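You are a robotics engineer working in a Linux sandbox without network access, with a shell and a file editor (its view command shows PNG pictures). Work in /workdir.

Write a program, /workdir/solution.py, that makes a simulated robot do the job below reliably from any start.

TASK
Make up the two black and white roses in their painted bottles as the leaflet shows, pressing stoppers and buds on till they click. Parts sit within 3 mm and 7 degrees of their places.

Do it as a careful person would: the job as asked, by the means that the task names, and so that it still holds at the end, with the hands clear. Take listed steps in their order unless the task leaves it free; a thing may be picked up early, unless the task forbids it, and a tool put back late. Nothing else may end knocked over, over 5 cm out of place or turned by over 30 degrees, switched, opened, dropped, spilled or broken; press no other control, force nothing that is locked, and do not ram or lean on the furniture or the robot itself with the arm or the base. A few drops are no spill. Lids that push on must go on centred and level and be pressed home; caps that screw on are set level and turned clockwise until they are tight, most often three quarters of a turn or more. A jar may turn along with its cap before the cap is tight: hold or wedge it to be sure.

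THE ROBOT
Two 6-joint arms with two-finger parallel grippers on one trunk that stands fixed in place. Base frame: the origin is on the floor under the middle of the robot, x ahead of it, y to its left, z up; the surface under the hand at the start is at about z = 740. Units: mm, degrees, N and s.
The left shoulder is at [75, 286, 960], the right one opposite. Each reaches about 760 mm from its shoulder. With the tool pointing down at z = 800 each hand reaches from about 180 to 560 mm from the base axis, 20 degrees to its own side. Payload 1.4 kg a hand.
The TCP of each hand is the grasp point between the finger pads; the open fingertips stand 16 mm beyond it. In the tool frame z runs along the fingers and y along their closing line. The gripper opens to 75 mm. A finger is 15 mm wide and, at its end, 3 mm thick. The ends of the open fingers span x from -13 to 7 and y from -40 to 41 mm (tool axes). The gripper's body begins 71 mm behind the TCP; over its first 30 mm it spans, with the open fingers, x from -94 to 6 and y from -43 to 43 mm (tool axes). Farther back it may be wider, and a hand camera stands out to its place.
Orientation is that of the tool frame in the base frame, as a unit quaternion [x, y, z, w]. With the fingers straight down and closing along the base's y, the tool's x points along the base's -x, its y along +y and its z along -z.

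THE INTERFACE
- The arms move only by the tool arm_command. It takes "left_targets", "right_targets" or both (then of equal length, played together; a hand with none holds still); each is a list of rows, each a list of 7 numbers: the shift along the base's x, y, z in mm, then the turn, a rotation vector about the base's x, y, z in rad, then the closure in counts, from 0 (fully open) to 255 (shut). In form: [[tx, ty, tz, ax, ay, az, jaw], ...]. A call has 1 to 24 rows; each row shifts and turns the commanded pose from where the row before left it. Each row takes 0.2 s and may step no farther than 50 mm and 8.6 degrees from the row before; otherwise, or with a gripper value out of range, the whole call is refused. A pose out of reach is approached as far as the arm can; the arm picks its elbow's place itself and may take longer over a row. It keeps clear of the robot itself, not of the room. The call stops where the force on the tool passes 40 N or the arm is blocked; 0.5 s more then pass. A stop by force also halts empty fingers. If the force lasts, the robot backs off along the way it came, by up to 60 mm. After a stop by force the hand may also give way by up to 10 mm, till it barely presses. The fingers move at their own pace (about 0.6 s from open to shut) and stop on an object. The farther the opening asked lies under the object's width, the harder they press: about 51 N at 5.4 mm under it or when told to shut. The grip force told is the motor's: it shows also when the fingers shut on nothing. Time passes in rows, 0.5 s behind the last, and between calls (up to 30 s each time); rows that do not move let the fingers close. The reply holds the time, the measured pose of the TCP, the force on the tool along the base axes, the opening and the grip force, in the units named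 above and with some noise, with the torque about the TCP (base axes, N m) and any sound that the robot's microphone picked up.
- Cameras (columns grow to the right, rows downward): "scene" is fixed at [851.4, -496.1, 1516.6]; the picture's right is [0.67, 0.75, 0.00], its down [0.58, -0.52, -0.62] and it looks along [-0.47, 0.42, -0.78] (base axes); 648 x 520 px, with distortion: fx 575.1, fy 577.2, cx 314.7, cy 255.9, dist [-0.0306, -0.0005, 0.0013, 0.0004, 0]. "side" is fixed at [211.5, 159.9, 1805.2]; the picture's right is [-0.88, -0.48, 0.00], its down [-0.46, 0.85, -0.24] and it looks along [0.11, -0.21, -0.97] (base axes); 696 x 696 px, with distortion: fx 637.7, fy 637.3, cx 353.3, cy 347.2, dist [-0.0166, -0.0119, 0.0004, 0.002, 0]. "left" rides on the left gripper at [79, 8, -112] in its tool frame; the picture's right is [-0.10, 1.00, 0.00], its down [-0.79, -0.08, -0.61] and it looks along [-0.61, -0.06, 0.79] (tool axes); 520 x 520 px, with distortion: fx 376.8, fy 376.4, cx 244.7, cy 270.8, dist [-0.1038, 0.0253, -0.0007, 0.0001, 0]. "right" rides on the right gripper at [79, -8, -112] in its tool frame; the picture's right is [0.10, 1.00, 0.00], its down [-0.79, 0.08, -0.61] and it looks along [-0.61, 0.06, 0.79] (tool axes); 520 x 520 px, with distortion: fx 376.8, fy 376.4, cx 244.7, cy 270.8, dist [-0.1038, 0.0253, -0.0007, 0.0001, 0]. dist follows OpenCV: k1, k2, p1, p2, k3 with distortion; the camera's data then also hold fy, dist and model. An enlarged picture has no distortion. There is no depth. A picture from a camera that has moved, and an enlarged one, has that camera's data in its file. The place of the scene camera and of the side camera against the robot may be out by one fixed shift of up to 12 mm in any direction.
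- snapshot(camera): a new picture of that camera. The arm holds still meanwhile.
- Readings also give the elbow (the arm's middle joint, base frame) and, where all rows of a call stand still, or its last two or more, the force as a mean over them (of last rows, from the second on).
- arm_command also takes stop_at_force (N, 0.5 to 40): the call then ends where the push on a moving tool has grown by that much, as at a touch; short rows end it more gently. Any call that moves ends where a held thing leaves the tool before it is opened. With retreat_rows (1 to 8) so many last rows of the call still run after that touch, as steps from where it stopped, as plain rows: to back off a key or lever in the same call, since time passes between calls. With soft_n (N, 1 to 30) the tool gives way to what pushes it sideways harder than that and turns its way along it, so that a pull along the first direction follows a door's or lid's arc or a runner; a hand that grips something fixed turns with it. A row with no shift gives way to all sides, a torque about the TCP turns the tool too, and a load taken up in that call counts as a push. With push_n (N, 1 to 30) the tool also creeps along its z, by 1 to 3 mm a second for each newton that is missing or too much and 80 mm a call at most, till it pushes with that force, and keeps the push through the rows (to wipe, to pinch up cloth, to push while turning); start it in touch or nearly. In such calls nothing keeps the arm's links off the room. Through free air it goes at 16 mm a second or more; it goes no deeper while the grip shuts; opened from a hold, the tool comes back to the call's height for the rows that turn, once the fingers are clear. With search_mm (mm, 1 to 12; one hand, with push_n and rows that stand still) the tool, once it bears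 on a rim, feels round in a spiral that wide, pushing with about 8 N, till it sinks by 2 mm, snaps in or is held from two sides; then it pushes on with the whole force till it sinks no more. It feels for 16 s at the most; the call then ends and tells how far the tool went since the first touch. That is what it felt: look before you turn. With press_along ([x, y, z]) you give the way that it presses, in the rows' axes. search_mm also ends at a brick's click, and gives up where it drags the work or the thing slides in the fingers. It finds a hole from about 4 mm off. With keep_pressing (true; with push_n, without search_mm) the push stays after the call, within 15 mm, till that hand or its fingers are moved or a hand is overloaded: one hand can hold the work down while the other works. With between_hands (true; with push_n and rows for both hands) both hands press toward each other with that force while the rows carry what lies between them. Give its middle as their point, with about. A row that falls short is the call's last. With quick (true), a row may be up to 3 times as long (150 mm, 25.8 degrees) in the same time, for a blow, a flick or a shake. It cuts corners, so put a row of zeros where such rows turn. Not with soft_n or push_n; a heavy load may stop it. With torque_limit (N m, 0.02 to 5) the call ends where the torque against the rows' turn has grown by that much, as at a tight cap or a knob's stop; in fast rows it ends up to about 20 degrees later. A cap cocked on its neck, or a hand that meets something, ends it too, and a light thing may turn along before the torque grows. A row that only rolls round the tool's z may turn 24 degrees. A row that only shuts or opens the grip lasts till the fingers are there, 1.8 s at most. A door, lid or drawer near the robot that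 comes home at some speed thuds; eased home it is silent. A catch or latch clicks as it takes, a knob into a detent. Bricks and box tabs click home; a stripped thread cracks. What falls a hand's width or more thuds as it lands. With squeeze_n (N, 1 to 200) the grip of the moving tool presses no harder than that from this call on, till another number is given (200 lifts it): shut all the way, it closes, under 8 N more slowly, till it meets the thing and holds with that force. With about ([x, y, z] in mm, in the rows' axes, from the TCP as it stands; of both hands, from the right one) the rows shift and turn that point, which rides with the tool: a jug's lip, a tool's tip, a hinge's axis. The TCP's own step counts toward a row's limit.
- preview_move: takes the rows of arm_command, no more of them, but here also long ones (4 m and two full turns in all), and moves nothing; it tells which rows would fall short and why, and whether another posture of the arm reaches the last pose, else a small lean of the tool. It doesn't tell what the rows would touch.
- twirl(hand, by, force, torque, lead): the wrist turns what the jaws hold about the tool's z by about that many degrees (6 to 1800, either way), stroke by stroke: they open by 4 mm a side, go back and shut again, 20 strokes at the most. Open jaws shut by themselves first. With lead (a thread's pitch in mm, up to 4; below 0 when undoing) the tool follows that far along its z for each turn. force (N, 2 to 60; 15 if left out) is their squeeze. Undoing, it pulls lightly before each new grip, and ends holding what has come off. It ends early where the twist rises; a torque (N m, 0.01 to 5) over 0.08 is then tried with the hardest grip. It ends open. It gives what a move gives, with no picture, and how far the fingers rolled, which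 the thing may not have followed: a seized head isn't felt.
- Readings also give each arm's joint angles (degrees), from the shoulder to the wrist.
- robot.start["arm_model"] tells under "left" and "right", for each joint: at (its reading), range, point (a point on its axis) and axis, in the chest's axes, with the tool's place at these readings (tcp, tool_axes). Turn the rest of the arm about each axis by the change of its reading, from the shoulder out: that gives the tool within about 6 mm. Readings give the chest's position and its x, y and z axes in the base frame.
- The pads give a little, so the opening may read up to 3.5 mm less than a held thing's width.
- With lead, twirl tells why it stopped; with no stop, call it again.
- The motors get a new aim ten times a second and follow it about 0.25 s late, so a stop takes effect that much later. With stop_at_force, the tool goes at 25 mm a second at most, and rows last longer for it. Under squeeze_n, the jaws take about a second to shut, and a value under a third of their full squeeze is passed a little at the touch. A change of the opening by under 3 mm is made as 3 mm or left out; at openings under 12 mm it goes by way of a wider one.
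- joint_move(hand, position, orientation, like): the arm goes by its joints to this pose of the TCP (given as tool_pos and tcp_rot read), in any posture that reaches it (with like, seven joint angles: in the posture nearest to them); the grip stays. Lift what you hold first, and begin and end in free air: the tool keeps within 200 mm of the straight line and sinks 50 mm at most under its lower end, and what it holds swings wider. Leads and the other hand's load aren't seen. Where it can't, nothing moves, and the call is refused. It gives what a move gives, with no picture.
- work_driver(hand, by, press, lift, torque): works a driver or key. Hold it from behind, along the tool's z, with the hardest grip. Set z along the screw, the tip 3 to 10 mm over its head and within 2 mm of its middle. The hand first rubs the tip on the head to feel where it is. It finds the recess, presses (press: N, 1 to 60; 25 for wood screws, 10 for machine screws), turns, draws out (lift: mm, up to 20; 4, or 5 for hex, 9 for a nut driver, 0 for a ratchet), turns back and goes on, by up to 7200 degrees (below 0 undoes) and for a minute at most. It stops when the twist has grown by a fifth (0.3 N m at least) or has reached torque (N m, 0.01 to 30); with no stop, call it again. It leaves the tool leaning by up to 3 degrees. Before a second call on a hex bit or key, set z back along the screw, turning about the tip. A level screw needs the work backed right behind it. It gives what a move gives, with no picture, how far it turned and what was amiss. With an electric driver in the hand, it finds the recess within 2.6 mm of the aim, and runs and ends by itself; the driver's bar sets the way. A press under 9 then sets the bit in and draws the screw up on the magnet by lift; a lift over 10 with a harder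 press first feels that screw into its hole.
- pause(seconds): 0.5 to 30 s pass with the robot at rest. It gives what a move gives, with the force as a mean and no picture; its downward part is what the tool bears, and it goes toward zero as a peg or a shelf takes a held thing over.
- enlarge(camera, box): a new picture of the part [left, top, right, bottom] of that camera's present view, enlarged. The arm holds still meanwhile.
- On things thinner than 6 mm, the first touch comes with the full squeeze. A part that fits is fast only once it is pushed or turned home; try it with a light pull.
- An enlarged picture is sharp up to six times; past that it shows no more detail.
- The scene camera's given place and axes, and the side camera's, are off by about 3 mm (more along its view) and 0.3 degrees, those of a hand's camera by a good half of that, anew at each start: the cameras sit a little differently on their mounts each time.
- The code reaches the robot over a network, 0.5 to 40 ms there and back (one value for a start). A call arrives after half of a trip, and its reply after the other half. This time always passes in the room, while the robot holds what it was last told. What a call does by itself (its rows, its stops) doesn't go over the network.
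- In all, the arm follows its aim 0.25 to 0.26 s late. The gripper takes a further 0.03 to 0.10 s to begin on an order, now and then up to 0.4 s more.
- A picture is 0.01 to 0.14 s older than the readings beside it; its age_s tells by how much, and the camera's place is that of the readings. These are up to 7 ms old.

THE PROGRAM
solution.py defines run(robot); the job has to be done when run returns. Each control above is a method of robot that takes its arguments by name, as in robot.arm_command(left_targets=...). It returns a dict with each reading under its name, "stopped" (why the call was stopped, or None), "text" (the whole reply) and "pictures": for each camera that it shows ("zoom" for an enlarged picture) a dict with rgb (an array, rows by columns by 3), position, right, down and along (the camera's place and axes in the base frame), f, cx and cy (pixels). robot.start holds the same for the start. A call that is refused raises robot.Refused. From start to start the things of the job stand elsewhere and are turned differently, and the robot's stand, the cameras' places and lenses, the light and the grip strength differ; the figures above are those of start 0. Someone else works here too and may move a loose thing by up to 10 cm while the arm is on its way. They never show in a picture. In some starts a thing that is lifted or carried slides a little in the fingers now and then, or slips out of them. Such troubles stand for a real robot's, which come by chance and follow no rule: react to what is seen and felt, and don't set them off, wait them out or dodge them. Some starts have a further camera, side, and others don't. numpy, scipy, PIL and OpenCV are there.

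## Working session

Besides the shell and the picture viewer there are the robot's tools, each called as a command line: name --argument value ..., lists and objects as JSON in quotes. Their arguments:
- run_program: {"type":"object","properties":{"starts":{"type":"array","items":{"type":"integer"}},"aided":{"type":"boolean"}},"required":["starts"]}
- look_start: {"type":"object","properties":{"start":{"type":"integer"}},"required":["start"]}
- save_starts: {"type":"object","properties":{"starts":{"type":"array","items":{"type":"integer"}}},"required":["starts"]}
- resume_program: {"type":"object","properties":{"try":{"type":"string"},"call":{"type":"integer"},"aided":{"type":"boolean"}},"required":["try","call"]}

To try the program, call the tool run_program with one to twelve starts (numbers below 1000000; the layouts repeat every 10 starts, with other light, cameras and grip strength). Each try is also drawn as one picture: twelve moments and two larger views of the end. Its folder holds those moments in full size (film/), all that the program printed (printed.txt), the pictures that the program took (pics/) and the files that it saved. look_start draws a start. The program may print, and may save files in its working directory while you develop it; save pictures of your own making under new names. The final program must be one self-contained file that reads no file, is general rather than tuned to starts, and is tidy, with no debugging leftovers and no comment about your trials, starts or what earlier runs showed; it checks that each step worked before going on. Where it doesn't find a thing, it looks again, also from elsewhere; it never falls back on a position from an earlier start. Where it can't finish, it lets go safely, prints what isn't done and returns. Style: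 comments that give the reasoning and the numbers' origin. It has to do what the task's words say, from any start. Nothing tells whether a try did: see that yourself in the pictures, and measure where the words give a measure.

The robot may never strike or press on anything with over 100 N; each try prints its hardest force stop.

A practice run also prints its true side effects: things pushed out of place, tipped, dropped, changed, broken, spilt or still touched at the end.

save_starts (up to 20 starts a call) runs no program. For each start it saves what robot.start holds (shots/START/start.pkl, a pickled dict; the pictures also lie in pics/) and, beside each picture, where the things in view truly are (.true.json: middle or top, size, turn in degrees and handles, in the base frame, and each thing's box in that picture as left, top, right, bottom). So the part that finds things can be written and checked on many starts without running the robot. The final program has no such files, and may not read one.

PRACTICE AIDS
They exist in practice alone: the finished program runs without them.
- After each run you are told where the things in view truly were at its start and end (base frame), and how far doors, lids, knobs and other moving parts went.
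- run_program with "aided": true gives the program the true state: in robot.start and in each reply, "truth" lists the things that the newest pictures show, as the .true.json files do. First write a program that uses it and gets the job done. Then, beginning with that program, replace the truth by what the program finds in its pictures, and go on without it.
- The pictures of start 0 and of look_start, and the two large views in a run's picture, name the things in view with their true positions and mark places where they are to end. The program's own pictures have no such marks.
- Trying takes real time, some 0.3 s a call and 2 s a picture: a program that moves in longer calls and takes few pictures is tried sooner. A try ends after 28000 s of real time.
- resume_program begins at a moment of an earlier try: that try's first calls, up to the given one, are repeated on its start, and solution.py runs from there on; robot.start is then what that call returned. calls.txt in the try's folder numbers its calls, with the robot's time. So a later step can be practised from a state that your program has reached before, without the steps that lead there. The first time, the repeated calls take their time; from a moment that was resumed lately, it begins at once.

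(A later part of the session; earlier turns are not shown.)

```bash
cd /workdir && cat src/d_solid.py src/e_plan.py src/f_calib.py
```

```text
# --------------------------------------------------------------------------------------
# Solids, for keeping clear of things and for knowing what hides what.
# --------------------------------------------------------------------------------------

class Solid:
    """A convex solid, held as its corners and its bounding planes."""

    def __init__(self, corners, planes=None):
        self.corners = np.asarray(corners, float)
        if planes is None:
            planes = ConvexHull(self.corners).equations
            planes = planes[np.unique(planes.round(3), axis=0, return_index=True)[1]]
        self.planes = planes
        self.low, self.high = self.corners.min(0), self.corners.max(0)

    def at(self, T):
        return Solid(carry(T, self.corners), self.planes @ inv(T))

    def distance(self, points):
        """Signed distance; beside an edge it is on the short side, which is the safe one."""
        return (points @ self.planes[:, :3].T + self.planes[:, 3]).max(-1)

    def hides(self, eye, points, margin=0.0):
        """Which lines of sight pass through the solid, grown by the margin."""
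        start = self.planes[:, :3] @ eye + self.planes[:, 3] - margin
        slope = (points - eye) @ self.planes[:, :3].T
        cut = -start / np.where(np.abs(slope) < 1e-9, 1e-9, slope)
        enter = np.where(slope < -1e-9, cut, 0).max(-1)
        leave = np.where(slope >= -1e-9, cut, 1).min(-1)
        return np.maximum(enter, 0) < np.minimum(leave, 1)


def box(xs, ys, zs):
    return Solid(list(itertools.product(xs, ys, zs)))


def ring(radius, z, count=12, centre=(0, 0)):
    around = np.linspace(0, 2 * np.pi, count, endpoint=False)
    return np.c_[centre[0] + radius * np.cos(around), centre[1] + radius * np.sin(around), np.full(count, z)]


def turned(profile, centre=(0, 0), count=12):
    """The convex solid of revolution round z through the (radius, z) pairs."""
    return Solid(np.vstack([ring(r, z, count, centre) for r, z in profile]))


def clearance(solids, points, radii, far=30.0):
    """The least gap (up to far) between any solid and spheres; points: (..., spheres, 3)."""
    flat = points.reshape(-1, 3)
    reach = np.broadcast_to(radii, points.shape[:-1]).ravel()
    gap = np.full(len(flat), far, float)
    if len(flat):
        x, y, z = np.ascontiguousarray(flat.T)
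        pad = far + np.max(radii)
        low, high = flat.min(0) - pad, flat.max(0) + pad
        for solid in solids:
            if (solid.low > high).any() or (solid.high < low).any():
                continue
            a, b = solid.low - pad, solid.high + pad
            near = np.flatnonzero((z < b[2]) & (z > a[2]) & (y > a[1]) & (y < b[1]) & (x > a[0]) & (x < b[0]))
            gap[near] = np.minimum(gap[near], solid.distance(flat[near]) - reach[near])
    return gap.reshape(points.shape[:-1]).min(-1)


# The gripper in its tool frame, measured in the other hand's pictures. A finger is a
# triangle with a straight edge on the camera's side, and it thickens toward its root.
TIP = 16.0
FINGER_DEPTH = [0, 32, 57, 75, 84]                  # from the tip
FINGER_THICK = [2.2, 7.4, 17, 24, 24]
FINGER_BACK = [-5.5, -35, -60, -94, -94]            # x of the slanted edge
FINGER_FRONT = 6.0


def finger_solids(gap):
    out = []
    for side in (1, -1):
        cuts = [[(x, side * (gap / 2 + y), TIP - d) for x in (back, FINGER_FRONT) for y in (0, thick)]
                for d, thick, back in zip(FINGER_DEPTH, FINGER_THICK, FINGER_BACK)]
        out += [Solid(cuts[0] + cuts[1]), Solid(cuts[1] + cuts[2]), Solid(cuts[2] + cuts[3] + cuts[4])]
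    return out


HAND_SOLIDS = [box((-96, 8), (-45, 45), (-97, -66)), turned([(32, -95), (32, -215)], (-44, 0))]


def hand_spheres(gap, side):
    """Spheres (x, y, z, radius) that fill the fingers, the gripper's body and its camera."""
    out = []
    for depth in (1.2, 4, 8, 13, 19, 26, 34, 43, 53, 64, 75):
        r = np.interp(depth, FINGER_DEPTH, FINGER_THICK) / 2 + 0.02 * depth
        back = np.interp(depth, FINGER_DEPTH, FINGER_BACK)
        for x in np.linspace(back + 0.8 * r, FINGER_FRONT - 0.8 * r, 3 if depth < 10 else 5):
            out += [(x, s * (gap / 2 + r), TIP - depth, r) for s in (1, -1)]
    out += [(x, y, -82, 19) for x in (-81, -56, -32, -7) for y in (-30, 0, 30)]
    out += [(-44, 0, z, 34) for z in (-110, -140, -170)] + [(-82, 0, -105, 18)]
    out += [(x, 4 * side, -128, 14) for x in (5, 30, 55)] + [(88, 8 * side, -123, 30)]
    return np.array(out, float)


def link_spheres(chain, q):
    """Centres (..., n, 3) and radii of spheres round the upper arm, forearm and wrist."""
    _, points, axes = chain.frames(q)
    shoulder, elbow, wrist, cross = (points[..., i, :] for i in (1, 2, 3, 4))
    centres = [shoulder + (elbow - shoulder) * 0.8]
    centres += [elbow + (wrist - elbow) * t for t in np.linspace(0, 1, 6)]
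    centres += [(wrist + cross) / 2, cross + 45 * chain.side * axes[..., 4, :]]
    return np.stack(centres, -2), np.array([42, 62, 58, 52, 48, 45, 45, 48, 42.0])


# The robot's own shelf, post and shoulders, with the room that its controller demands round them.
TRUNK = [box((-70, 178), (-410, 410), (830, 905)), box((-70, 115), (-95, 95), (0, 840)),
         turned([(42, 890), (42, 1900)], (-30, 0)), *(turned([(85, 890), (85, 1020)], (65, y)) for y in (300, -300))]

# --------------------------------------------------------------------------------------
# Free space and paths.
# --------------------------------------------------------------------------------------

class Space:
    """What one arm, with a given opening and load, has to keep clear of."""

    SPARE = 3.0         # degrees kept from the joints' ends: a command runs ahead of its joint

    def __init__(self, arm, solids, other=None, gap=None, load=None, others_way=()):
        self.arm, self.solids = arm, TRUNK + list(solids)
        self.hand = hand_spheres(arm.gap if gap is None else gap, arm.side)
        if load is not None:
            self.hand = np.vstack([self.hand, np.c_[load, np.full(len(load), 1.0)]])
        self.other = None
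        if other is not None:
            postures = np.array([other.q, *others_way])
            centres, sizes = Space(other, []).spheres(postures)
            self.other = centres.reshape(-1, 3), np.tile(sizes, len(postures))

    def spheres(self, q):
        errors = self.arm.errors
        true = q + errors.bend(q, 0)
        links, radii = link_spheres(errors.chain, true)
        hand = carry(errors.chain.forward(true), self.hand[:, :3])
        return np.concatenate([hand, links], -2), np.r_[self.hand[:, 3], radii]

    def within_limits(self, q):
        low, high = self.arm.limits.T
        with np.errstate(invalid="ignore"):
            # With the elbow nearly straight, small moves of the tool need big ones of the joints.
            return ((q > low + self.SPARE) & (q < high - self.SPARE)).all(-1) & (q[..., 2] > 40)

    def gaps(self, q, far=30.0):
        """The clearance in each of the postures q (n x 6); -99 where the joints cannot go."""
        out = np.full(len(q), -99.0)
        valid = np.flatnonzero(self.within_limits(q))
        for rows in np.array_split(valid, len(valid) // 400 + 1) if len(valid) else []:
            points, radii = self.spheres(q[rows])
            out[rows] = clearance(self.solids, points, radii, far)
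            if self.other is not None:
                out[rows] = np.minimum(out[rows], self.gaps_to_other(points, radii))
        return out

    def gaps_to_other(self, points, radii):
        centres, sizes = self.other
        near = ((centres > points.min((0, 1)) - 150) & (centres < points.max((0, 1)) + 150)).all(1)
        if not near.any():
            return np.inf
        # The controller demands some 30 mm more between the arms than these spheres need, so every
        # other sphere will do.
        points, radii = points[:, ::-2], radii[::-2]
        centres, sizes = centres[near][::-2], sizes[near][::-2]
        square = (points ** 2).sum(-1)[..., None] + (centres ** 2).sum(-1) - 2 * points @ centres.T
        return (np.sqrt(np.maximum(square, 0)) - sizes - radii[:, None]).min((1, 2)) - 35

    def line(self, a, b):
        """Postures from a to b, so close together that no point of the hand moves over some 10 mm."""
        sweep = np.abs(b - a) @ [8, 8, 7, 4, 3, 2]
        return np.linspace(a, b, int(sweep / 14) + 2)

    def path(self, goal, margin=14.0):
        """Waypoints to the goal: a straight line of the joints if that is free, else two random trees."""
        start = self.arm.q
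        low, high = self.arm.limits.T
        start = np.clip(start, low + self.SPARE + 0.1, high - self.SPARE - 0.1)
        start[2] = max(start[2], 40.1)
        ends = np.array([start, goal])
        end_gaps = self.gaps(ends)

        def free_part(a, b):
            """The free postures from a toward b. Near its ends a path may be as tight as they are."""
            line = self.line(a, b)
            away = np.abs(line[:, None] - ends) @ [8, 8, 7, 4, 3, 2]
            need = np.minimum(margin, (end_gaps - 0.5 + 0.1 * away).min(1))
            blocked = np.flatnonzero(self.gaps(line, margin + 1) < need)
            return (line, True) if not len(blocked) else (line[:blocked[0]], False)

        if end_gaps[1] < -50:
            raise Trouble("the %s arm cannot reach that far" % self.arm.name)
        if free_part(start, goal)[1]:
            return [goal]
        rng = np.random.default_rng(0)
        trees = [[[start]], [[goal]]]
        for count in range(600):
            own, far = trees[count % 2], trees[1 - count % 2]
            aim = start + (goal - start) * rng.uniform() + rng.normal([0, -10, -8, 5, 0, 0], [18, 15, 18, 20, 20, 25])
            branch = min(own, key=lambda b: norm(b[-1] - aim))
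            line, _ = free_part(branch[-1], aim)
            if len(line) < 5:
                continue
            own.append(branch + [line[-3]])
            match = min(far, key=lambda b: norm(b[-1] - own[-1][-1]))
            if free_part(own[-1][-1], match[-1])[1]:
                way = own[-1] + match[::-1]
                way = way[::-1] if count % 2 else way
                short = [0]
                while short[-1] < len(way) - 1:
                    i = short[-1]
                    short.append(next(j for j in range(len(way) - 1, i, -1) if j == i + 1 or free_part(way[i], way[j])[1]))
                return [way[i] for i in short[1:]]
        raise Trouble("no free path for the %s arm" % self.arm.name)


# --------------------------------------------------------------------------------------
# Calibration. The hands truly lie millimetres and degrees from where they are read, but the
# difference is a smooth function of the joints (see Errors). It is found by following
# features of the bench through the hands' pictures.
# --------------------------------------------------------------------------------------

BASE_TOP = 777.0


def feature_tracks(views):
    """Features seen in three views or more, as arrays of view, track and pixel."""
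    sift = cv2.SIFT_create(700, contrastThreshold=0.012, enable_precise_upscale=True)
    found = []
    for view in views:
        keys, codes = sift.detectAndCompute(cv2.cvtColor(view.rgb, cv2.COLOR_RGB2GRAY), view.clear)
        pixels = np.array([key.pt for key in keys]).reshape(-1, 2)
        spots = view.on_plane(pixels, 760)
        keep = (spots[:, 0] > 230) & (spots[:, 0] < 1000) & (np.abs(spots[:, 1]) < 700)
        codes = np.zeros((0, 128), np.float32) if codes is None else codes[keep]
        found.append((pixels[keep], np.sqrt(codes / codes.sum(1, keepdims=True)), spots[keep, :2]))
    parent = {}

    def root(node):
        while parent.setdefault(node, node) != node:
            node = parent[node]
        return node

    for i, j in itertools.combinations(range(len(views)), 2):
        (pa, ca, sa), (pb, cb, sb) = found[i], found[j]
        if min(len(pa), len(pb)) < 14:
            continue
        # Uncalibrated, the two rays of one feature meet the bench some centimetres apart.
        apart = (sa ** 2).sum(1)[:, None] + (sb ** 2).sum(1) - 2 * sa @ sb.T
        like = np.where(apart < 130 ** 2, ca @ cb.T, 0)
        best, (second, first) = like.argmax(1), np.partition(like, -2, axis=1)[:, -2:].T
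        good = (1 - first < 0.55 * (1 - second)) & (first > 0.87) & (like.argmax(0)[best] == np.arange(len(pa)))
        pairs = np.flatnonzero(good)
        if len(pairs) >= 14:
            _, agree = cv2.findFundamentalMat(pa[pairs], pb[best[pairs]], cv2.FM_RANSAC, 1.0, 0.99, 500)
            if agree is not None and agree.sum() >= 12:
                for a in pairs[agree.ravel() > 0]:
                    parent[root((i, a))] = root((j, best[a]))
    tracks = {}
    for node in list(parent):
        tracks.setdefault(root(node), []).append(node)
    tracks = [t for t in tracks.values() if len(t) >= 3 and len({v for v, _ in t}) == len(t)]
    if len(tracks) < 100:
        raise Trouble("too few features of the bench to calibrate the arms")
    rows = [(v, k, *found[v][0][n]) for k, track in enumerate(tracks) for v, n in track]
    rows = np.array(rows)
    return rows[:, 0].astype(int), rows[:, 1].astype(int), rows[:, 2:]


def flat_patch(points, slope, tolerance, within):
    """The biggest set of points on one plane of about that slope (degrees); its mask and normal."""
    rng = np.random.default_rng(0)
    a, b, c = points[rng.integers(len(points), size=(3, 1500))]
    normals = unit(np.cross(b - a, c - a))
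    normals *= np.where(normals[:, 2:] < 0, -1, 1)
    on = np.abs(normals @ points.T - (normals * a).sum(1)[:, None]) < tolerance
    on &= (np.abs(angle(normals, Z) - slope) < within)[:, None] & (norm(normals) > 0.5)[:, None]
    on = on[on.sum(1).argmax()]
    if on.sum() < 12:
        return on, None
    normal = np.linalg.svd(points[on] - points[on].mean(0), full_matrices=False)[2][2]
    return on, normal * np.sign(normal[2])


def adjust(arms, views, tracks):
    """Bundle adjustment of the cameras' poses, tied to the arms' models. Returns the features' places."""
    which, track, pixels = tracks
    count, size = len(views), len(Errors.MEAN)
    T = np.array([view.T for view in views])
    K = np.array([view.K for view in views])[which]
    spots = np.array([views[v].on_plane(p, 765) for v, p in zip(which, pixels)])
    points = np.array([np.median(spots[track == k], 0) for k in range(track.max() + 1)])
    unmodelled = np.array([0.35] * 3 + [0.06] * 3)      # what the model leaves over: mm, degrees
    marble = np.zeros(len(points), bool)
    for step in range(32):
        offset = points[track] - T[which, :3, 3]
        seen = np.einsum("nij,nkj,nk->ni", K, T[which, :3, :3], offset)
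        depth = np.maximum(seen[:, 2:], 30)
        misfit = seen[:, :2] / depth - pixels
        by_point = (K[:, :2] - (seen[:, :2] / depth)[..., None] * Z) @ np.swapaxes(T[which, :3, :3], 1, 2)
        by_point /= depth[..., None]
        by_camera = np.concatenate([-by_point, np.radians(np.cross(by_point, offset[:, None]))], 2)
        # Wrong matches fade out as the scale of the robust weight shrinks to the pixel noise.
        weight = 1 / (1 + (misfit ** 2).sum(1) / max(0.6, 30 * 0.7 ** step) ** 2) / 0.5 ** 2
        by_both = np.concatenate([by_camera, by_point], 2)
        blocks = np.einsum("n,nki,nkj->nij", weight, by_both, by_both)
        pulls = np.einsum("n,nki,nk->ni", weight, by_both, misfit)
        own, pull = np.zeros((count, 6, 6)), np.zeros((count, 6))
        firm, drag = np.tile(1e-4 * np.eye(3), (len(points), 1, 1)), np.zeros((len(points), 3))
        link = np.zeros((len(points), count, 6, 3))
        np.add.at(own, which, blocks[:, :6, :6])
        np.add.at(pull, which, pulls[:, :6])
        np.add.at(firm, track, blocks[:, 6:, 6:])
        np.add.at(drag, track, pulls[:, 6:])
        if step in (16, 22):
            # The arms alone do not tell what is level. The veined top of the base does.
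            near = (np.abs(points - [420, 0, BASE_TOP]) < [110, 170, 12]).all(1)
            marble[near] = flat_patch(points[near], 0, 0.6, 4)[0]
        firm[marble, 2, 2] += 1 / 0.4 ** 2
        drag[marble, 2] += (points[marble, 2] - BASE_TOP) / 0.4 ** 2
        link[track, which] = blocks[:, :6, 6:]
        link, soft = link.reshape(len(points), -1, 3), np.linalg.inv(firm)
        H, g = np.zeros((6 * count + 2 * size,) * 2), np.zeros(6 * count + 2 * size)
        H[:6 * count, :6 * count] = block_diag(*own) - np.tensordot(link @ soft, link, ([0, 2], [0, 2]))
        g[:6 * count] = pull.ravel() - np.einsum("pij,pj->i", link @ soft, drag)
        for n, arm in enumerate(arms):
            mine = [i for i, view in enumerate(views) if view.arm is arm]
            q, slack = (np.array([getattr(views[i], name) for i in mine]) for name in ("q", "slack"))
            trials = arm.errors.values + np.vstack([np.zeros(size), 0.01 * np.eye(size)])
            models = [Errors(arm.side, arm.given_mount, values) for values in trials]
            gaps = np.array([step_to(m.tool(q, slack) @ m.mount, T[mine]) / unmodelled for m in models])
            rows = np.zeros((6 * len(mine) + size, len(g)))
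            columns = 6 * count + n * size + np.arange(size)
            rows[:-size, columns] = (gaps[1:] - gaps[0]).reshape(size, -1).T / 0.01
            rows[np.arange(6 * len(mine)), (6 * np.array(mine)[:, None] + np.arange(6)).ravel()] = \
                np.tile(1 / unmodelled, len(mine))
            rows[-size:, columns] = np.diag(1 / Errors.SPREAD)
            H += rows.T @ rows
            g += rows.T @ np.r_[gaps[0].ravel(), (arm.errors.values - Errors.MEAN) / Errors.SPREAD]
        change = -np.linalg.solve(H, g)
        T = nudged(T, change[:6 * count].reshape(-1, 6))
        points -= np.einsum("pij,pj->pi", soft, drag + change[:6 * count] @ link)
        for arm, part in zip(arms, change[6 * count:].reshape(2, size)):
            arm.errors = Errors(arm.side, arm.given_mount, arm.errors.values + part)
    for view, placed in zip(views, T):
        view.screens = [solid.at(placed @ inv(view.T)) for solid in view.screens]
        view.T = placed
    sound = np.bincount(track[norm(misfit) < 1], minlength=len(points)) >= 3
    return points[sound & (np.trace(soft, axis1=1, axis2=2) < 3.0 ** 2)]



def balance_colours(arms, views):
    """Each hand's camera always sees its own grey gripper, which serves as a grey card."""
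    for arm in arms:
        greys = [view.rgb[cv2.erode(view.cover(view.screens), np.ones((15, 15), np.uint8)) > 0].mean(0)
                 for view in views if view.arm is arm]
        arm.balance = GRIPPER_GREY / np.median(greys, 0)
```

```bash
cd /workdir && cat src/g_fit.py src/h_kit.py
```

```text
# --------------------------------------------------------------------------------------
# Fitting a known shape to the edges in calibrated pictures.
# --------------------------------------------------------------------------------------

class Shape:
    """A triangle mesh. Each loft is an array (rings, points, 3) that closes on itself both ways.
    Loops are further edges, drawn on its faces."""

    def __init__(self, *lofts, loops=()):
        self.lines = np.concatenate([np.zeros((2, 0, 3))] + [[loop, np.roll(loop, 1, 0)] for loop in loops], 1)
        self.vertices = np.vstack([loft.reshape(-1, 3) for loft in lofts])
        faces, first = [], 0
        for loft in lofts:
            a = first + np.arange(loft[..., 0].size).reshape(loft.shape[:2])
            b, d = np.roll(a, -1, 1), np.roll(a, -1, 0)
            c = np.roll(b, -1, 0)
            faces += [np.stack(corners, -1).reshape(-1, 3) for corners in ((a, b, c), (a, c, d))]
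            first += a.size
        self.faces = np.vstack(faces)
        self.triangles = self.vertices[self.faces]
        a, b, c = self.triangles.transpose(1, 0, 2)
        normals = np.cross(b - a, c - a)
        self.areas, self.normals = norm(normals) / 2, unit(normals)
        self.offsets = (self.normals * a).sum(1)
        pairs = np.sort(self.faces[:, [0, 1, 1, 2, 2, 0]].reshape(-1, 2), 1)
        order = np.lexsort(pairs.T)
        ends, sides = pairs[order][::2], (order // 3).reshape(-1, 2)
        real = (self.areas[sides] > 0.02).any(1) & (norm(self.vertices[ends[:, 0]] - self.vertices[ends[:, 1]]) > 0.1)
        self.ends, self.sides = ends[real], sides[real]
        self.sharp = angle(*self.normals[self.sides.T]) > 50
        self.middle = (self.vertices.min(0) + self.vertices.max(0)) / 2
        self.radius = norm(self.vertices - self.middle).max()

    def hides(self, eye, points):
        """Which points lie behind a face, by more than the model's own roughness."""
        a, b, c = (self.triangles[(self.normals @ eye > self.offsets + 0.5) & (self.areas > 0.02)] - eye).transpose(1, 0, 2)
        duals = np.array([np.cross(b, c), np.cross(c, a), np.cross(a, b)]) / (a * np.cross(b, c)).sum(1)[:, None]
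        rays = points - eye
        shares = (rays - 0.8 * unit(rays)).astype(np.float32) @ duals.transpose(0, 2, 1).astype(np.float32)
        return ((shares.min(0) > 0) & (shares.sum(0) > 1)).any(1)


class Body:
    """A shape at a pose. tint is the colour of its surface, if it has only one."""

    def __init__(self, shape, T, tint=None):
        self.shape, self.T, self.tint = shape, T, tint

    @property
    def middle(self):
        return carry(self.T, self.shape.middle)

    def hides(self, eye, points):
        hidden = np.zeros(len(points), bool)
        rays = unit(points - eye)
        near = norm(np.cross(rays, self.middle - eye)) < self.shape.radius
        if near.any():
            hidden[near] = self.shape.hides(carry(inv(self.T), eye), carry(inv(self.T), points[near]))
        return hidden

    def outline(self, view, others=(), count=300):
        """Points spread over the edges that the view shows of it, and the edges' directions there."""
        shape = self.shape
        eye = carry(inv(self.T), view.eye)
        one, two = (shape.normals @ eye > shape.offsets)[shape.sides.T]
        start, end = np.concatenate([shape.vertices[shape.ends[(one != two) | (one & shape.sharp)].T], shape.lines], 1)
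        along = start + np.linspace(0, 1, 7)[:, None, None] * (end - start)
        in_view = view.inside(view.project(carry(self.T, along))[0]).any(0)
        lengths = norm(np.cross(end - start, unit(start - eye))) * (in_view + 1e-6)
        marks = (np.arange(count) + 0.5) / count * lengths.sum()
        edge = np.searchsorted(np.cumsum(lengths), marks)
        left = (np.cumsum(lengths)[edge] - marks) / lengths[edge]
        points = carry(self.T, end[edge] - left[:, None] * (end - start)[edge])
        ways = unit(end - start)[edge] @ self.T[:3, :3].T
        pixels, depth = view.project(points)
        keep = np.flatnonzero(view.inside(pixels, 4) & (depth > 20))
        for thing in (self, *others):
            keep = keep[~thing.hides(view.eye, points[keep])]
        for solid in view.screens:
            keep = keep[~solid.hides(view.eye, points[keep], 0.7)]
        return points[keep], ways[keep]


def nearby_edges(view, points, ways, reach, colour):
    """For each point: the way across its edge as the view sees it, the distances (mm) that way to
    the few best edges in the picture, their strengths (0 to 1), and the size of a pixel. An edge
    that has the colour on neither side is probably part of the background, and counts less."""
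    pixels, depth = view.project(points)
    across = unit(np.cross(ways, points - view.eye))
    normals = view.project(points + 0.1 * across)[0] - pixels
    tangents = unit(view.project(points + 0.1 * ways)[0] - pixels)
    normals -= (normals * tangents).sum(1)[:, None] * tangents
    pixel, normals = 0.1 / norm(normals), unit(normals)
    span = int(np.clip(reach / np.median(pixel), 5, 90))
    spots = pixels[:, None] + np.arange(-span, span + 1)[:, None] * normals[:, None]
    xx, xy, yy = np.moveaxis(sample(view.slopes, spots), -1, 0) * view.inside(spots)
    nx, ny = normals.T[..., None].astype(np.float32)
    power = np.maximum(nx * nx * xx + 2 * nx * ny * xy + ny * ny * yy, 0)
    before, here, after = (np.sqrt(power[:, cut]) for cut in (slice(-2), slice(1, -1), slice(2, None)))
    peak = (here > before) & (here >= after) & (here > 0.6) & (power > 0.8 * (xx + yy))[:, 1:-1]
    where = np.arange(1 - span, span) + (after - before) / np.maximum(4 * here - 2 * before - 2 * after, 1e-6)
    strength = np.where(peak, here ** 2 / (1 + here ** 2), 0)
    if colour:
        mask, aside = view.mask(colour, 35).astype(np.float32), ((1.7 + 0.3 / pixel)[:, None] * normals)[:, None]
        strength *= 0.25 + 0.75 * np.maximum(sample(mask, spots + aside), sample(mask, spots - aside))[:, 1:-1]
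    best = np.argsort(-strength * (1 - 0.3 * np.abs(np.linspace(-1, 1, 2 * span - 1))), 1)[:, :5]
    return (across, np.take_along_axis(where, best, 1).clip(-span, span) * pixel[:, None],
            np.take_along_axis(strength, best, 1), pixel)


def fit(bodies, views, spreads, others=(), reach=4.0, starts=20, rounds=3):
    """Move the bodies till their edges lie on those in the views.

    spreads: for each body, how far off it may be (6 x 6 covariance of a nudge about its middle).
    Each view may also be off sideways by its own doubt; the bodies share that, so they are found
    more exactly against each other than against the room. Leaves on each body its support (the
    share of its outline that met an edge, less the share that would by chance), and for each view
    that share (supports) and how much of the outline was in it (seen).
    """
    rng = np.random.default_rng(0)
    pairs = list(itertools.product(range(len(bodies)), range(len(views))))
    # The unknowns: a nudge for each body, a slip for each view, and a depth for each pair of them.
    slips = 6 * len(bodies)
    depths = slips + 2 * len(views)
    spread = block_diag(*spreads, *[view.doubt ** 2 * np.eye(2) for view in views], np.eye(len(pairs)))
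    moved = np.zeros(len(spread))
    for body in bodies:
        body.support, body.supports, body.seen = 0.0, np.zeros(len(views)), np.zeros(len(views))
    for count in range(rounds):
        rows = []
        for n, (b, v) in enumerate(pairs):
            body, view = bodies[b], views[v]
            points, ways = body.outline(view, [*others, *(other for other in bodies if other is not body)])
            if len(points) < 8:
                continue
            # Apparent size says little of distance: 0.1 mm in the model is 3% of the stem's radius.
            sight = points.mean(0) - view.eye
            girth = np.sqrt(np.linalg.eigvalsh(np.cov(np.cross(points, unit(sight)).T))[1])
            spread[depths + n, depths + n] = 1 + (0.12 * norm(sight) / max(girth, 3)) ** 2
            axes, own = np.c_[view.T[:3, :2], unit(sight)], [slips + 2 * v, slips + 2 * v + 1, depths + n]
            across, where, strength, pixel = nearby_edges(view, points + axes @ moved[own], ways, reach, body.tint)
            note("slip", body, view, axes @ moved[own])
            A = np.zeros((len(points), len(spread)))
            A[:, 6 * b:6 * b + 6] = np.c_[across, np.radians(np.cross(points - body.middle, across))]
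            A[:, own] = across @ axes
            fine = np.hypot(0.55 * pixel, 0.1 + 0.002 * body.shape.radius)
            rows.append((A, where, strength, fine, np.full(len(A), n), np.maximum(reach, 5 * pixel)))
        if not rows:
            return
        A, where, strength, fine, pair, span = map(np.concatenate, zip(*rows))
        firm, squares = np.linalg.inv(spread), (A[:, :, None] * A[:, None]).reshape(len(A), -1)
        # Several starts, scattered as far as the search reaches, each narrowing from its own width.
        x = rng.multivariate_normal(0 * moved, spread, starts if count == 0 else 4)
        x *= np.minimum(1, 0.5 * reach / np.maximum((x @ A.T).std(1), 1e-6))[:, None]
        x[:2] = 0
        wide = np.r_[0.05, 0.5, rng.uniform(0.1, 0.4, len(x) - 2)][:, None] * reach
        for step in range(14):
            width = np.maximum(fine, wide * 0.75 ** step * (step < 12))
            off = where - (x @ A.T)[..., None]
            like = strength * np.exp(-0.5 * (off / width[..., None]) ** 2)
            total = like.sum(2)
            # Neighbouring points err alike, so some eight of them count as one measurement.
            weight = 1 / (0.15 + total) / width ** 2 / 8
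            H = ((weight * total) @ squares).reshape(len(x), len(moved), -1) + firm
            pull = (weight * (like * off).sum(2)) @ A - (x + moved) @ firm
            x += np.linalg.solve(H, pull[..., None])[..., 0]
        best = np.argmax(np.log1p(total / 0.3).sum(1) / 8 - 0.5 * (((x + moved) @ firm) * (x + moved)).sum(1))
        moved += x[best]
        met = (strength * (np.abs(off[best]) < 2 * fine[:, None])).max(1) - np.minimum(strength.sum(1) * fine / span, 0.5)
        met, seen = (np.bincount(pair, weights, len(pairs)).reshape(len(bodies), -1) for weights in (met, None))
        for b, body in enumerate(bodies):
            step = x[best, 6 * b:6 * b + 6]
            body.T = nudged(body.T, np.r_[step[:3] + (np.eye(3) - turn(step[3:])) @ (body.middle - body.T[:3, 3]), step[3:]])
            body.support, body.supports = met[b].sum() / max(seen[b].sum(), 40), met[b] / np.maximum(seen[b], 20)
            body.seen = seen[b] / 300
        reach = max(0.6 * reach, 2.0)


def loose(shift, tilt, spin=None, T=np.eye(4)):
    """A covariance of so many mm (one number, or one for each axis of T) and degrees."""
    sizes = np.r_[np.ones(3) * shift, np.ones(2) * tilt, tilt if spin is None else spin]
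    axes = block_diag(T[:3, :3], T[:3, :3])
    return axes @ np.diag(sizes ** 2.0) @ axes.T


# --------------------------------------------------------------------------------------
# The kit. Sizes were measured by fitting these shapes to close-ups. Every part has its own
# z along the way it stands in the finished rose, and z = 0 at its foot.
# --------------------------------------------------------------------------------------

def lathe(profile, count=20):
    return np.array([ring(max(r, 0.01), z, count) for r, z in profile])


def tube(radius, height):
    return lathe([(BORE, 0), (radius, 0), (radius, height), (BORE, height)])


def slab(outline, low, high):
    outline = np.array(outline, float)
    middle = outline.mean(0)
    return np.array([np.c_[middle + (outline - middle) * scale, np.full(len(outline), z)]
                     for scale, z in ((1e-3, low), (1, low), (1, high), (1e-3, high))])


def block(length, width, low, high, x=0.0):
    return slab(np.array([(1, 1), (-1, 1), (-1, -1), (1, -1)]) * [length / 2, width / 2] + [x, 0], low, high)


def cup_shape(petals, radius, height):
    """A bowl with a scalloped rim, each petal starting inside the last one, round a hub."""
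    across = np.tile(np.arange(-4, 4) / 4, petals)
    around = np.linspace(0, 2 * np.pi, 8 * petals, endpoint=False) - np.pi / petals
    levels = np.array([0, 0.08, 0.22, 0.45, 0.72, 1])[:, None]
    rise = levels * (1 - 0.13 * across ** 2 * levels)
    r = 6.6 + (radius - 6.6) * np.interp(rise, levels[:, 0], [0, 0.34, 0.57, 0.76, 0.9, 1])
    r += 0.6 * np.where(across == -1, 0, across) * rise
    outer, inner = (np.stack([(r - wall) * np.cos(around), (r - wall) * np.sin(around),
                              height * rise + wall * (1 - levels)], -1) for wall in (0, 1.2))
    return Shape(tube(6.6, 6), np.concatenate([outer, inner[::-1]]))


def leaf_blades():
    along = 39.2 * np.array([0, 0.1, 0.25, 0.4, 0.55, 0.7, 0.85, 1])
    half = np.array([1.6, 6.5, 9.5, 10.4, 9.8, 8, 5.1, 0.8])
    blade = slab(np.r_[np.c_[along, -half], np.c_[along, half][::-1]], -0.6, 0.6)
    blade = carry(pose(about(Y, -37.4), [6.2, 0, 4.6]), blade)
    return [blade, blade * [-1, -1, 1]]


class Kind:
    """What all parts of one sort have in common.

    hulls: convex solids round it; the fingers close on the first, across the part's axis.
    width: its size between the fingers.  heights: where along the axis they may take it, and
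    bite: how far they reach past that place.  pitches: least, best and greatest lean of the tool
    against the axis, negative toward the camera's side.  sides: the step (degrees) between the
    directions from which it grips well.  period: after how many degrees it looks the same.
    rise: how much it adds to the stack on the stem.
    """

    def __init__(self, name, shape, hulls, width, heights, pitches, bite=5, sides=6, period=0, squeeze=12, rise=0):
        self.name, self.shape, self.hulls, self.width = name, shape, hulls, width
        self.heights, self.pitches, self.bite, self.sides = heights, pitches, bite, sides
        self.period, self.squeeze, self.rise = period, squeeze, rise
        self.length = shape.vertices[:, 2].max()
        self.rim = shape.vertices[ConvexHull(shape.vertices).vertices]
        # A few dozen points, well spread over its skin, stand for it when it is carried.
        start, end = shape.vertices[shape.ends.T]
        points = np.vstack([start + share * (end - start) for share in (0, 0.3, 0.7)])
        self.skin = points[:1]
        while len(self.skin) < 36:
            self.skin = np.vstack([self.skin, points[norm(points[:, None] - self.skin).min(1).argmax()]])

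    def apart(self, R, other):
        """By how many degrees orientations differ, as far as that shows in the outline."""
        tilt = angle(R[..., 2], other[:, 2])
        return np.maximum(tilt, 90 - np.abs(angle(R[..., 0], other[:, 0]) - 90)) if self.period == 180 else tilt

    def grasps(self, rng, count):
        """Random poses of the tool in the part's frame, and how far each is from the best kind."""
        least, best, greatest = self.pitches
        pitch, height = rng.uniform(least, greatest, count), rng.uniform(*self.heights, count)
        R = about(Z, self.sides * rng.integers(360, size=count)) @ about(Y, pitch) @ FLIP
        return pose(R, height[:, None] * Z - (TIP - self.bite) * R[..., 2]), np.abs(pitch - best)


def bottle(name, shoulder, top, heights):
    wall = [(21.3, 0), (22.8, 2), *shoulder, (11.5, top - 6), (12.3, top - 5), (12.3, top)]
    shape = Shape(lathe([(0, 0), *wall, (9.05, top), (9.05, top - 25), (0, top - 25)], 24))
    hulls = [turned([(22.8, 0), *shoulder]), turned([(12.5, top - 25), (12.5, top)])]
    return Kind(name, shape, hulls, 45.4, heights, (-80, -25, 35), bite=12, squeeze=40)


def cup(name, petals, radius, height):
    hull = turned([(6.6, 0), (0.7 * radius, 0.25 * height), (radius, 0.8 * height), (radius, height)])
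    return Kind(name, cup_shape(petals, radius, height), [hull], 2 * radius - 1, (height - 4.5, height - 3.5),
                (-75, -20, 35), sides=36 if petals % 2 else 6, period=360 // petals, squeeze=9, rise=6)


BORE, CORK, CAP_TOP, ROD_TOP = 3.55, 12.0, 25.8, 115.2
BASE_HEIGHT, SOCKET_DEPTH, SLOT_DEPTH = 28.0, 16.0, 15.0
SOCKETS, SLOT = [(8, 52), (8, -52)], (-33, 0)

BASE = Kind("base", Shape(block(90, 190, 0, BASE_HEIGHT),
                          loops=[block(4.6, 51, 0, BASE_HEIGHT, SLOT[0])[2],
                                 *(ring(23.2, BASE_HEIGHT, 24, middle) for middle in SOCKETS)]),
            [box((-45, 45), (-95, 95), (0, BASE_HEIGHT))], 90, None, None)
PLATE = Kind("name plate", Shape(block(3.8, 50, 0, 40)), [box((-2, 2), (-25, 25), (0, 40))],
             50, (29, 32), (-60, -25, 20), bite=6, sides=180, period=180, squeeze=20)
TALL_BOTTLE = bottle("bottle", [(22.8, 65), (20.8, 73), (16.7, 81), (12.7, 89), (11.5, 97)], 114.8, (45, 58))
SHORT_BOTTLE = bottle("bottle", [(22.8, 48.4), (22.5, 56.4), (18.5, 64.4), (13.2, 72.4), (11.55, 80.4)], 94.8, (40, 48))
STEM = Kind("stopper stem", Shape(lathe([(0, 0), (8, 0), (9, 2), (9, CORK), (12.6, CORK), (12.6, CAP_TOP - 0.8), (11.8, CAP_TOP),
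                                         (2.95, CAP_TOP), (2.95, ROD_TOP - 1.3), (1.9, ROD_TOP), (0, ROD_TOP)])),
            [turned([(12.6, CORK), (12.6, CAP_TOP)]), turned([(3, CAP_TOP), (3, ROD_TOP)], count=6)],
            25.2, (21, 22), (-60, -45, 30), bite=4, squeeze=200)
SPRIG = Kind("leaf sprig", Shape(tube(6.6, 20), *leaf_blades()),
             [turned([(6.6, 0), (6.6, 20)], count=8), *(Solid(blade.reshape(-1, 3)) for blade in leaf_blades())],
             13.2, (14.5, 16.5), (-55, -28, 20), sides=180, period=180, rise=20)
SLEEVE = Kind("sleeve", Shape(tube(6.25, 28)), [turned([(6.25, 0), (6.25, 28)], count=8)],
              12.5, (17, 21), (-80, -25, 35), rise=28)
CALYX = Kind("calyx", Shape(lathe([(BORE, 0), (6.57, 0), (7.9, 2.8), (11.6, 8), (11.6, 10), (BORE, 10)], 10)),
             [turned([(6.6, 0), (11.6, 8), (11.6, 10)], count=10)],
             22.1, (8.5, 9.5), (-75, -15, 35), bite=4, sides=36, period=36, rise=10)
LARGE_CUP, MEDIUM_CUP, SMALL_CUP = cup("large cup", 5, 28.25, 27), cup("medium cup", 5, 21.85, 27), cup("small cup", 4, 15.4, 24.6)
BUD = Kind("bud", Shape(lathe([(3.5, 13), (3.5, 0.9), (4.4, 0), (6.2, 0), (8.4, 7.6), (8.55, 26), (6.6, 30.8), (5, 30.8),
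                               (5, 31.8), (0, 31.8), (0, 13)])),
           [turned([(6.2, 0), (8.5, 7.6), (8.5, 26), (6, 31.8)], count=8)], 17, (21, 24), (-85, -40, 35), bite=4, squeeze=15)


class Part(Body):
    """One thing of the job. T is None till it has been found."""

    def __init__(self, kind, colour, T=None):
        super().__init__(kind.shape, T, None if kind in (BASE, STEM) else colour)
        self.kind, self.colour = kind, colour
        self.grip = None            # its pose in the tool's frame while it is held
        self.host, self.seat = None, None       # what it goes on, and its pose there
        self.done = False

    def __str__(self):
        return self.colour + " " + self.kind.name

    def solids(self):
        return [hull.at(self.T) for hull in self.kind.hulls]
```

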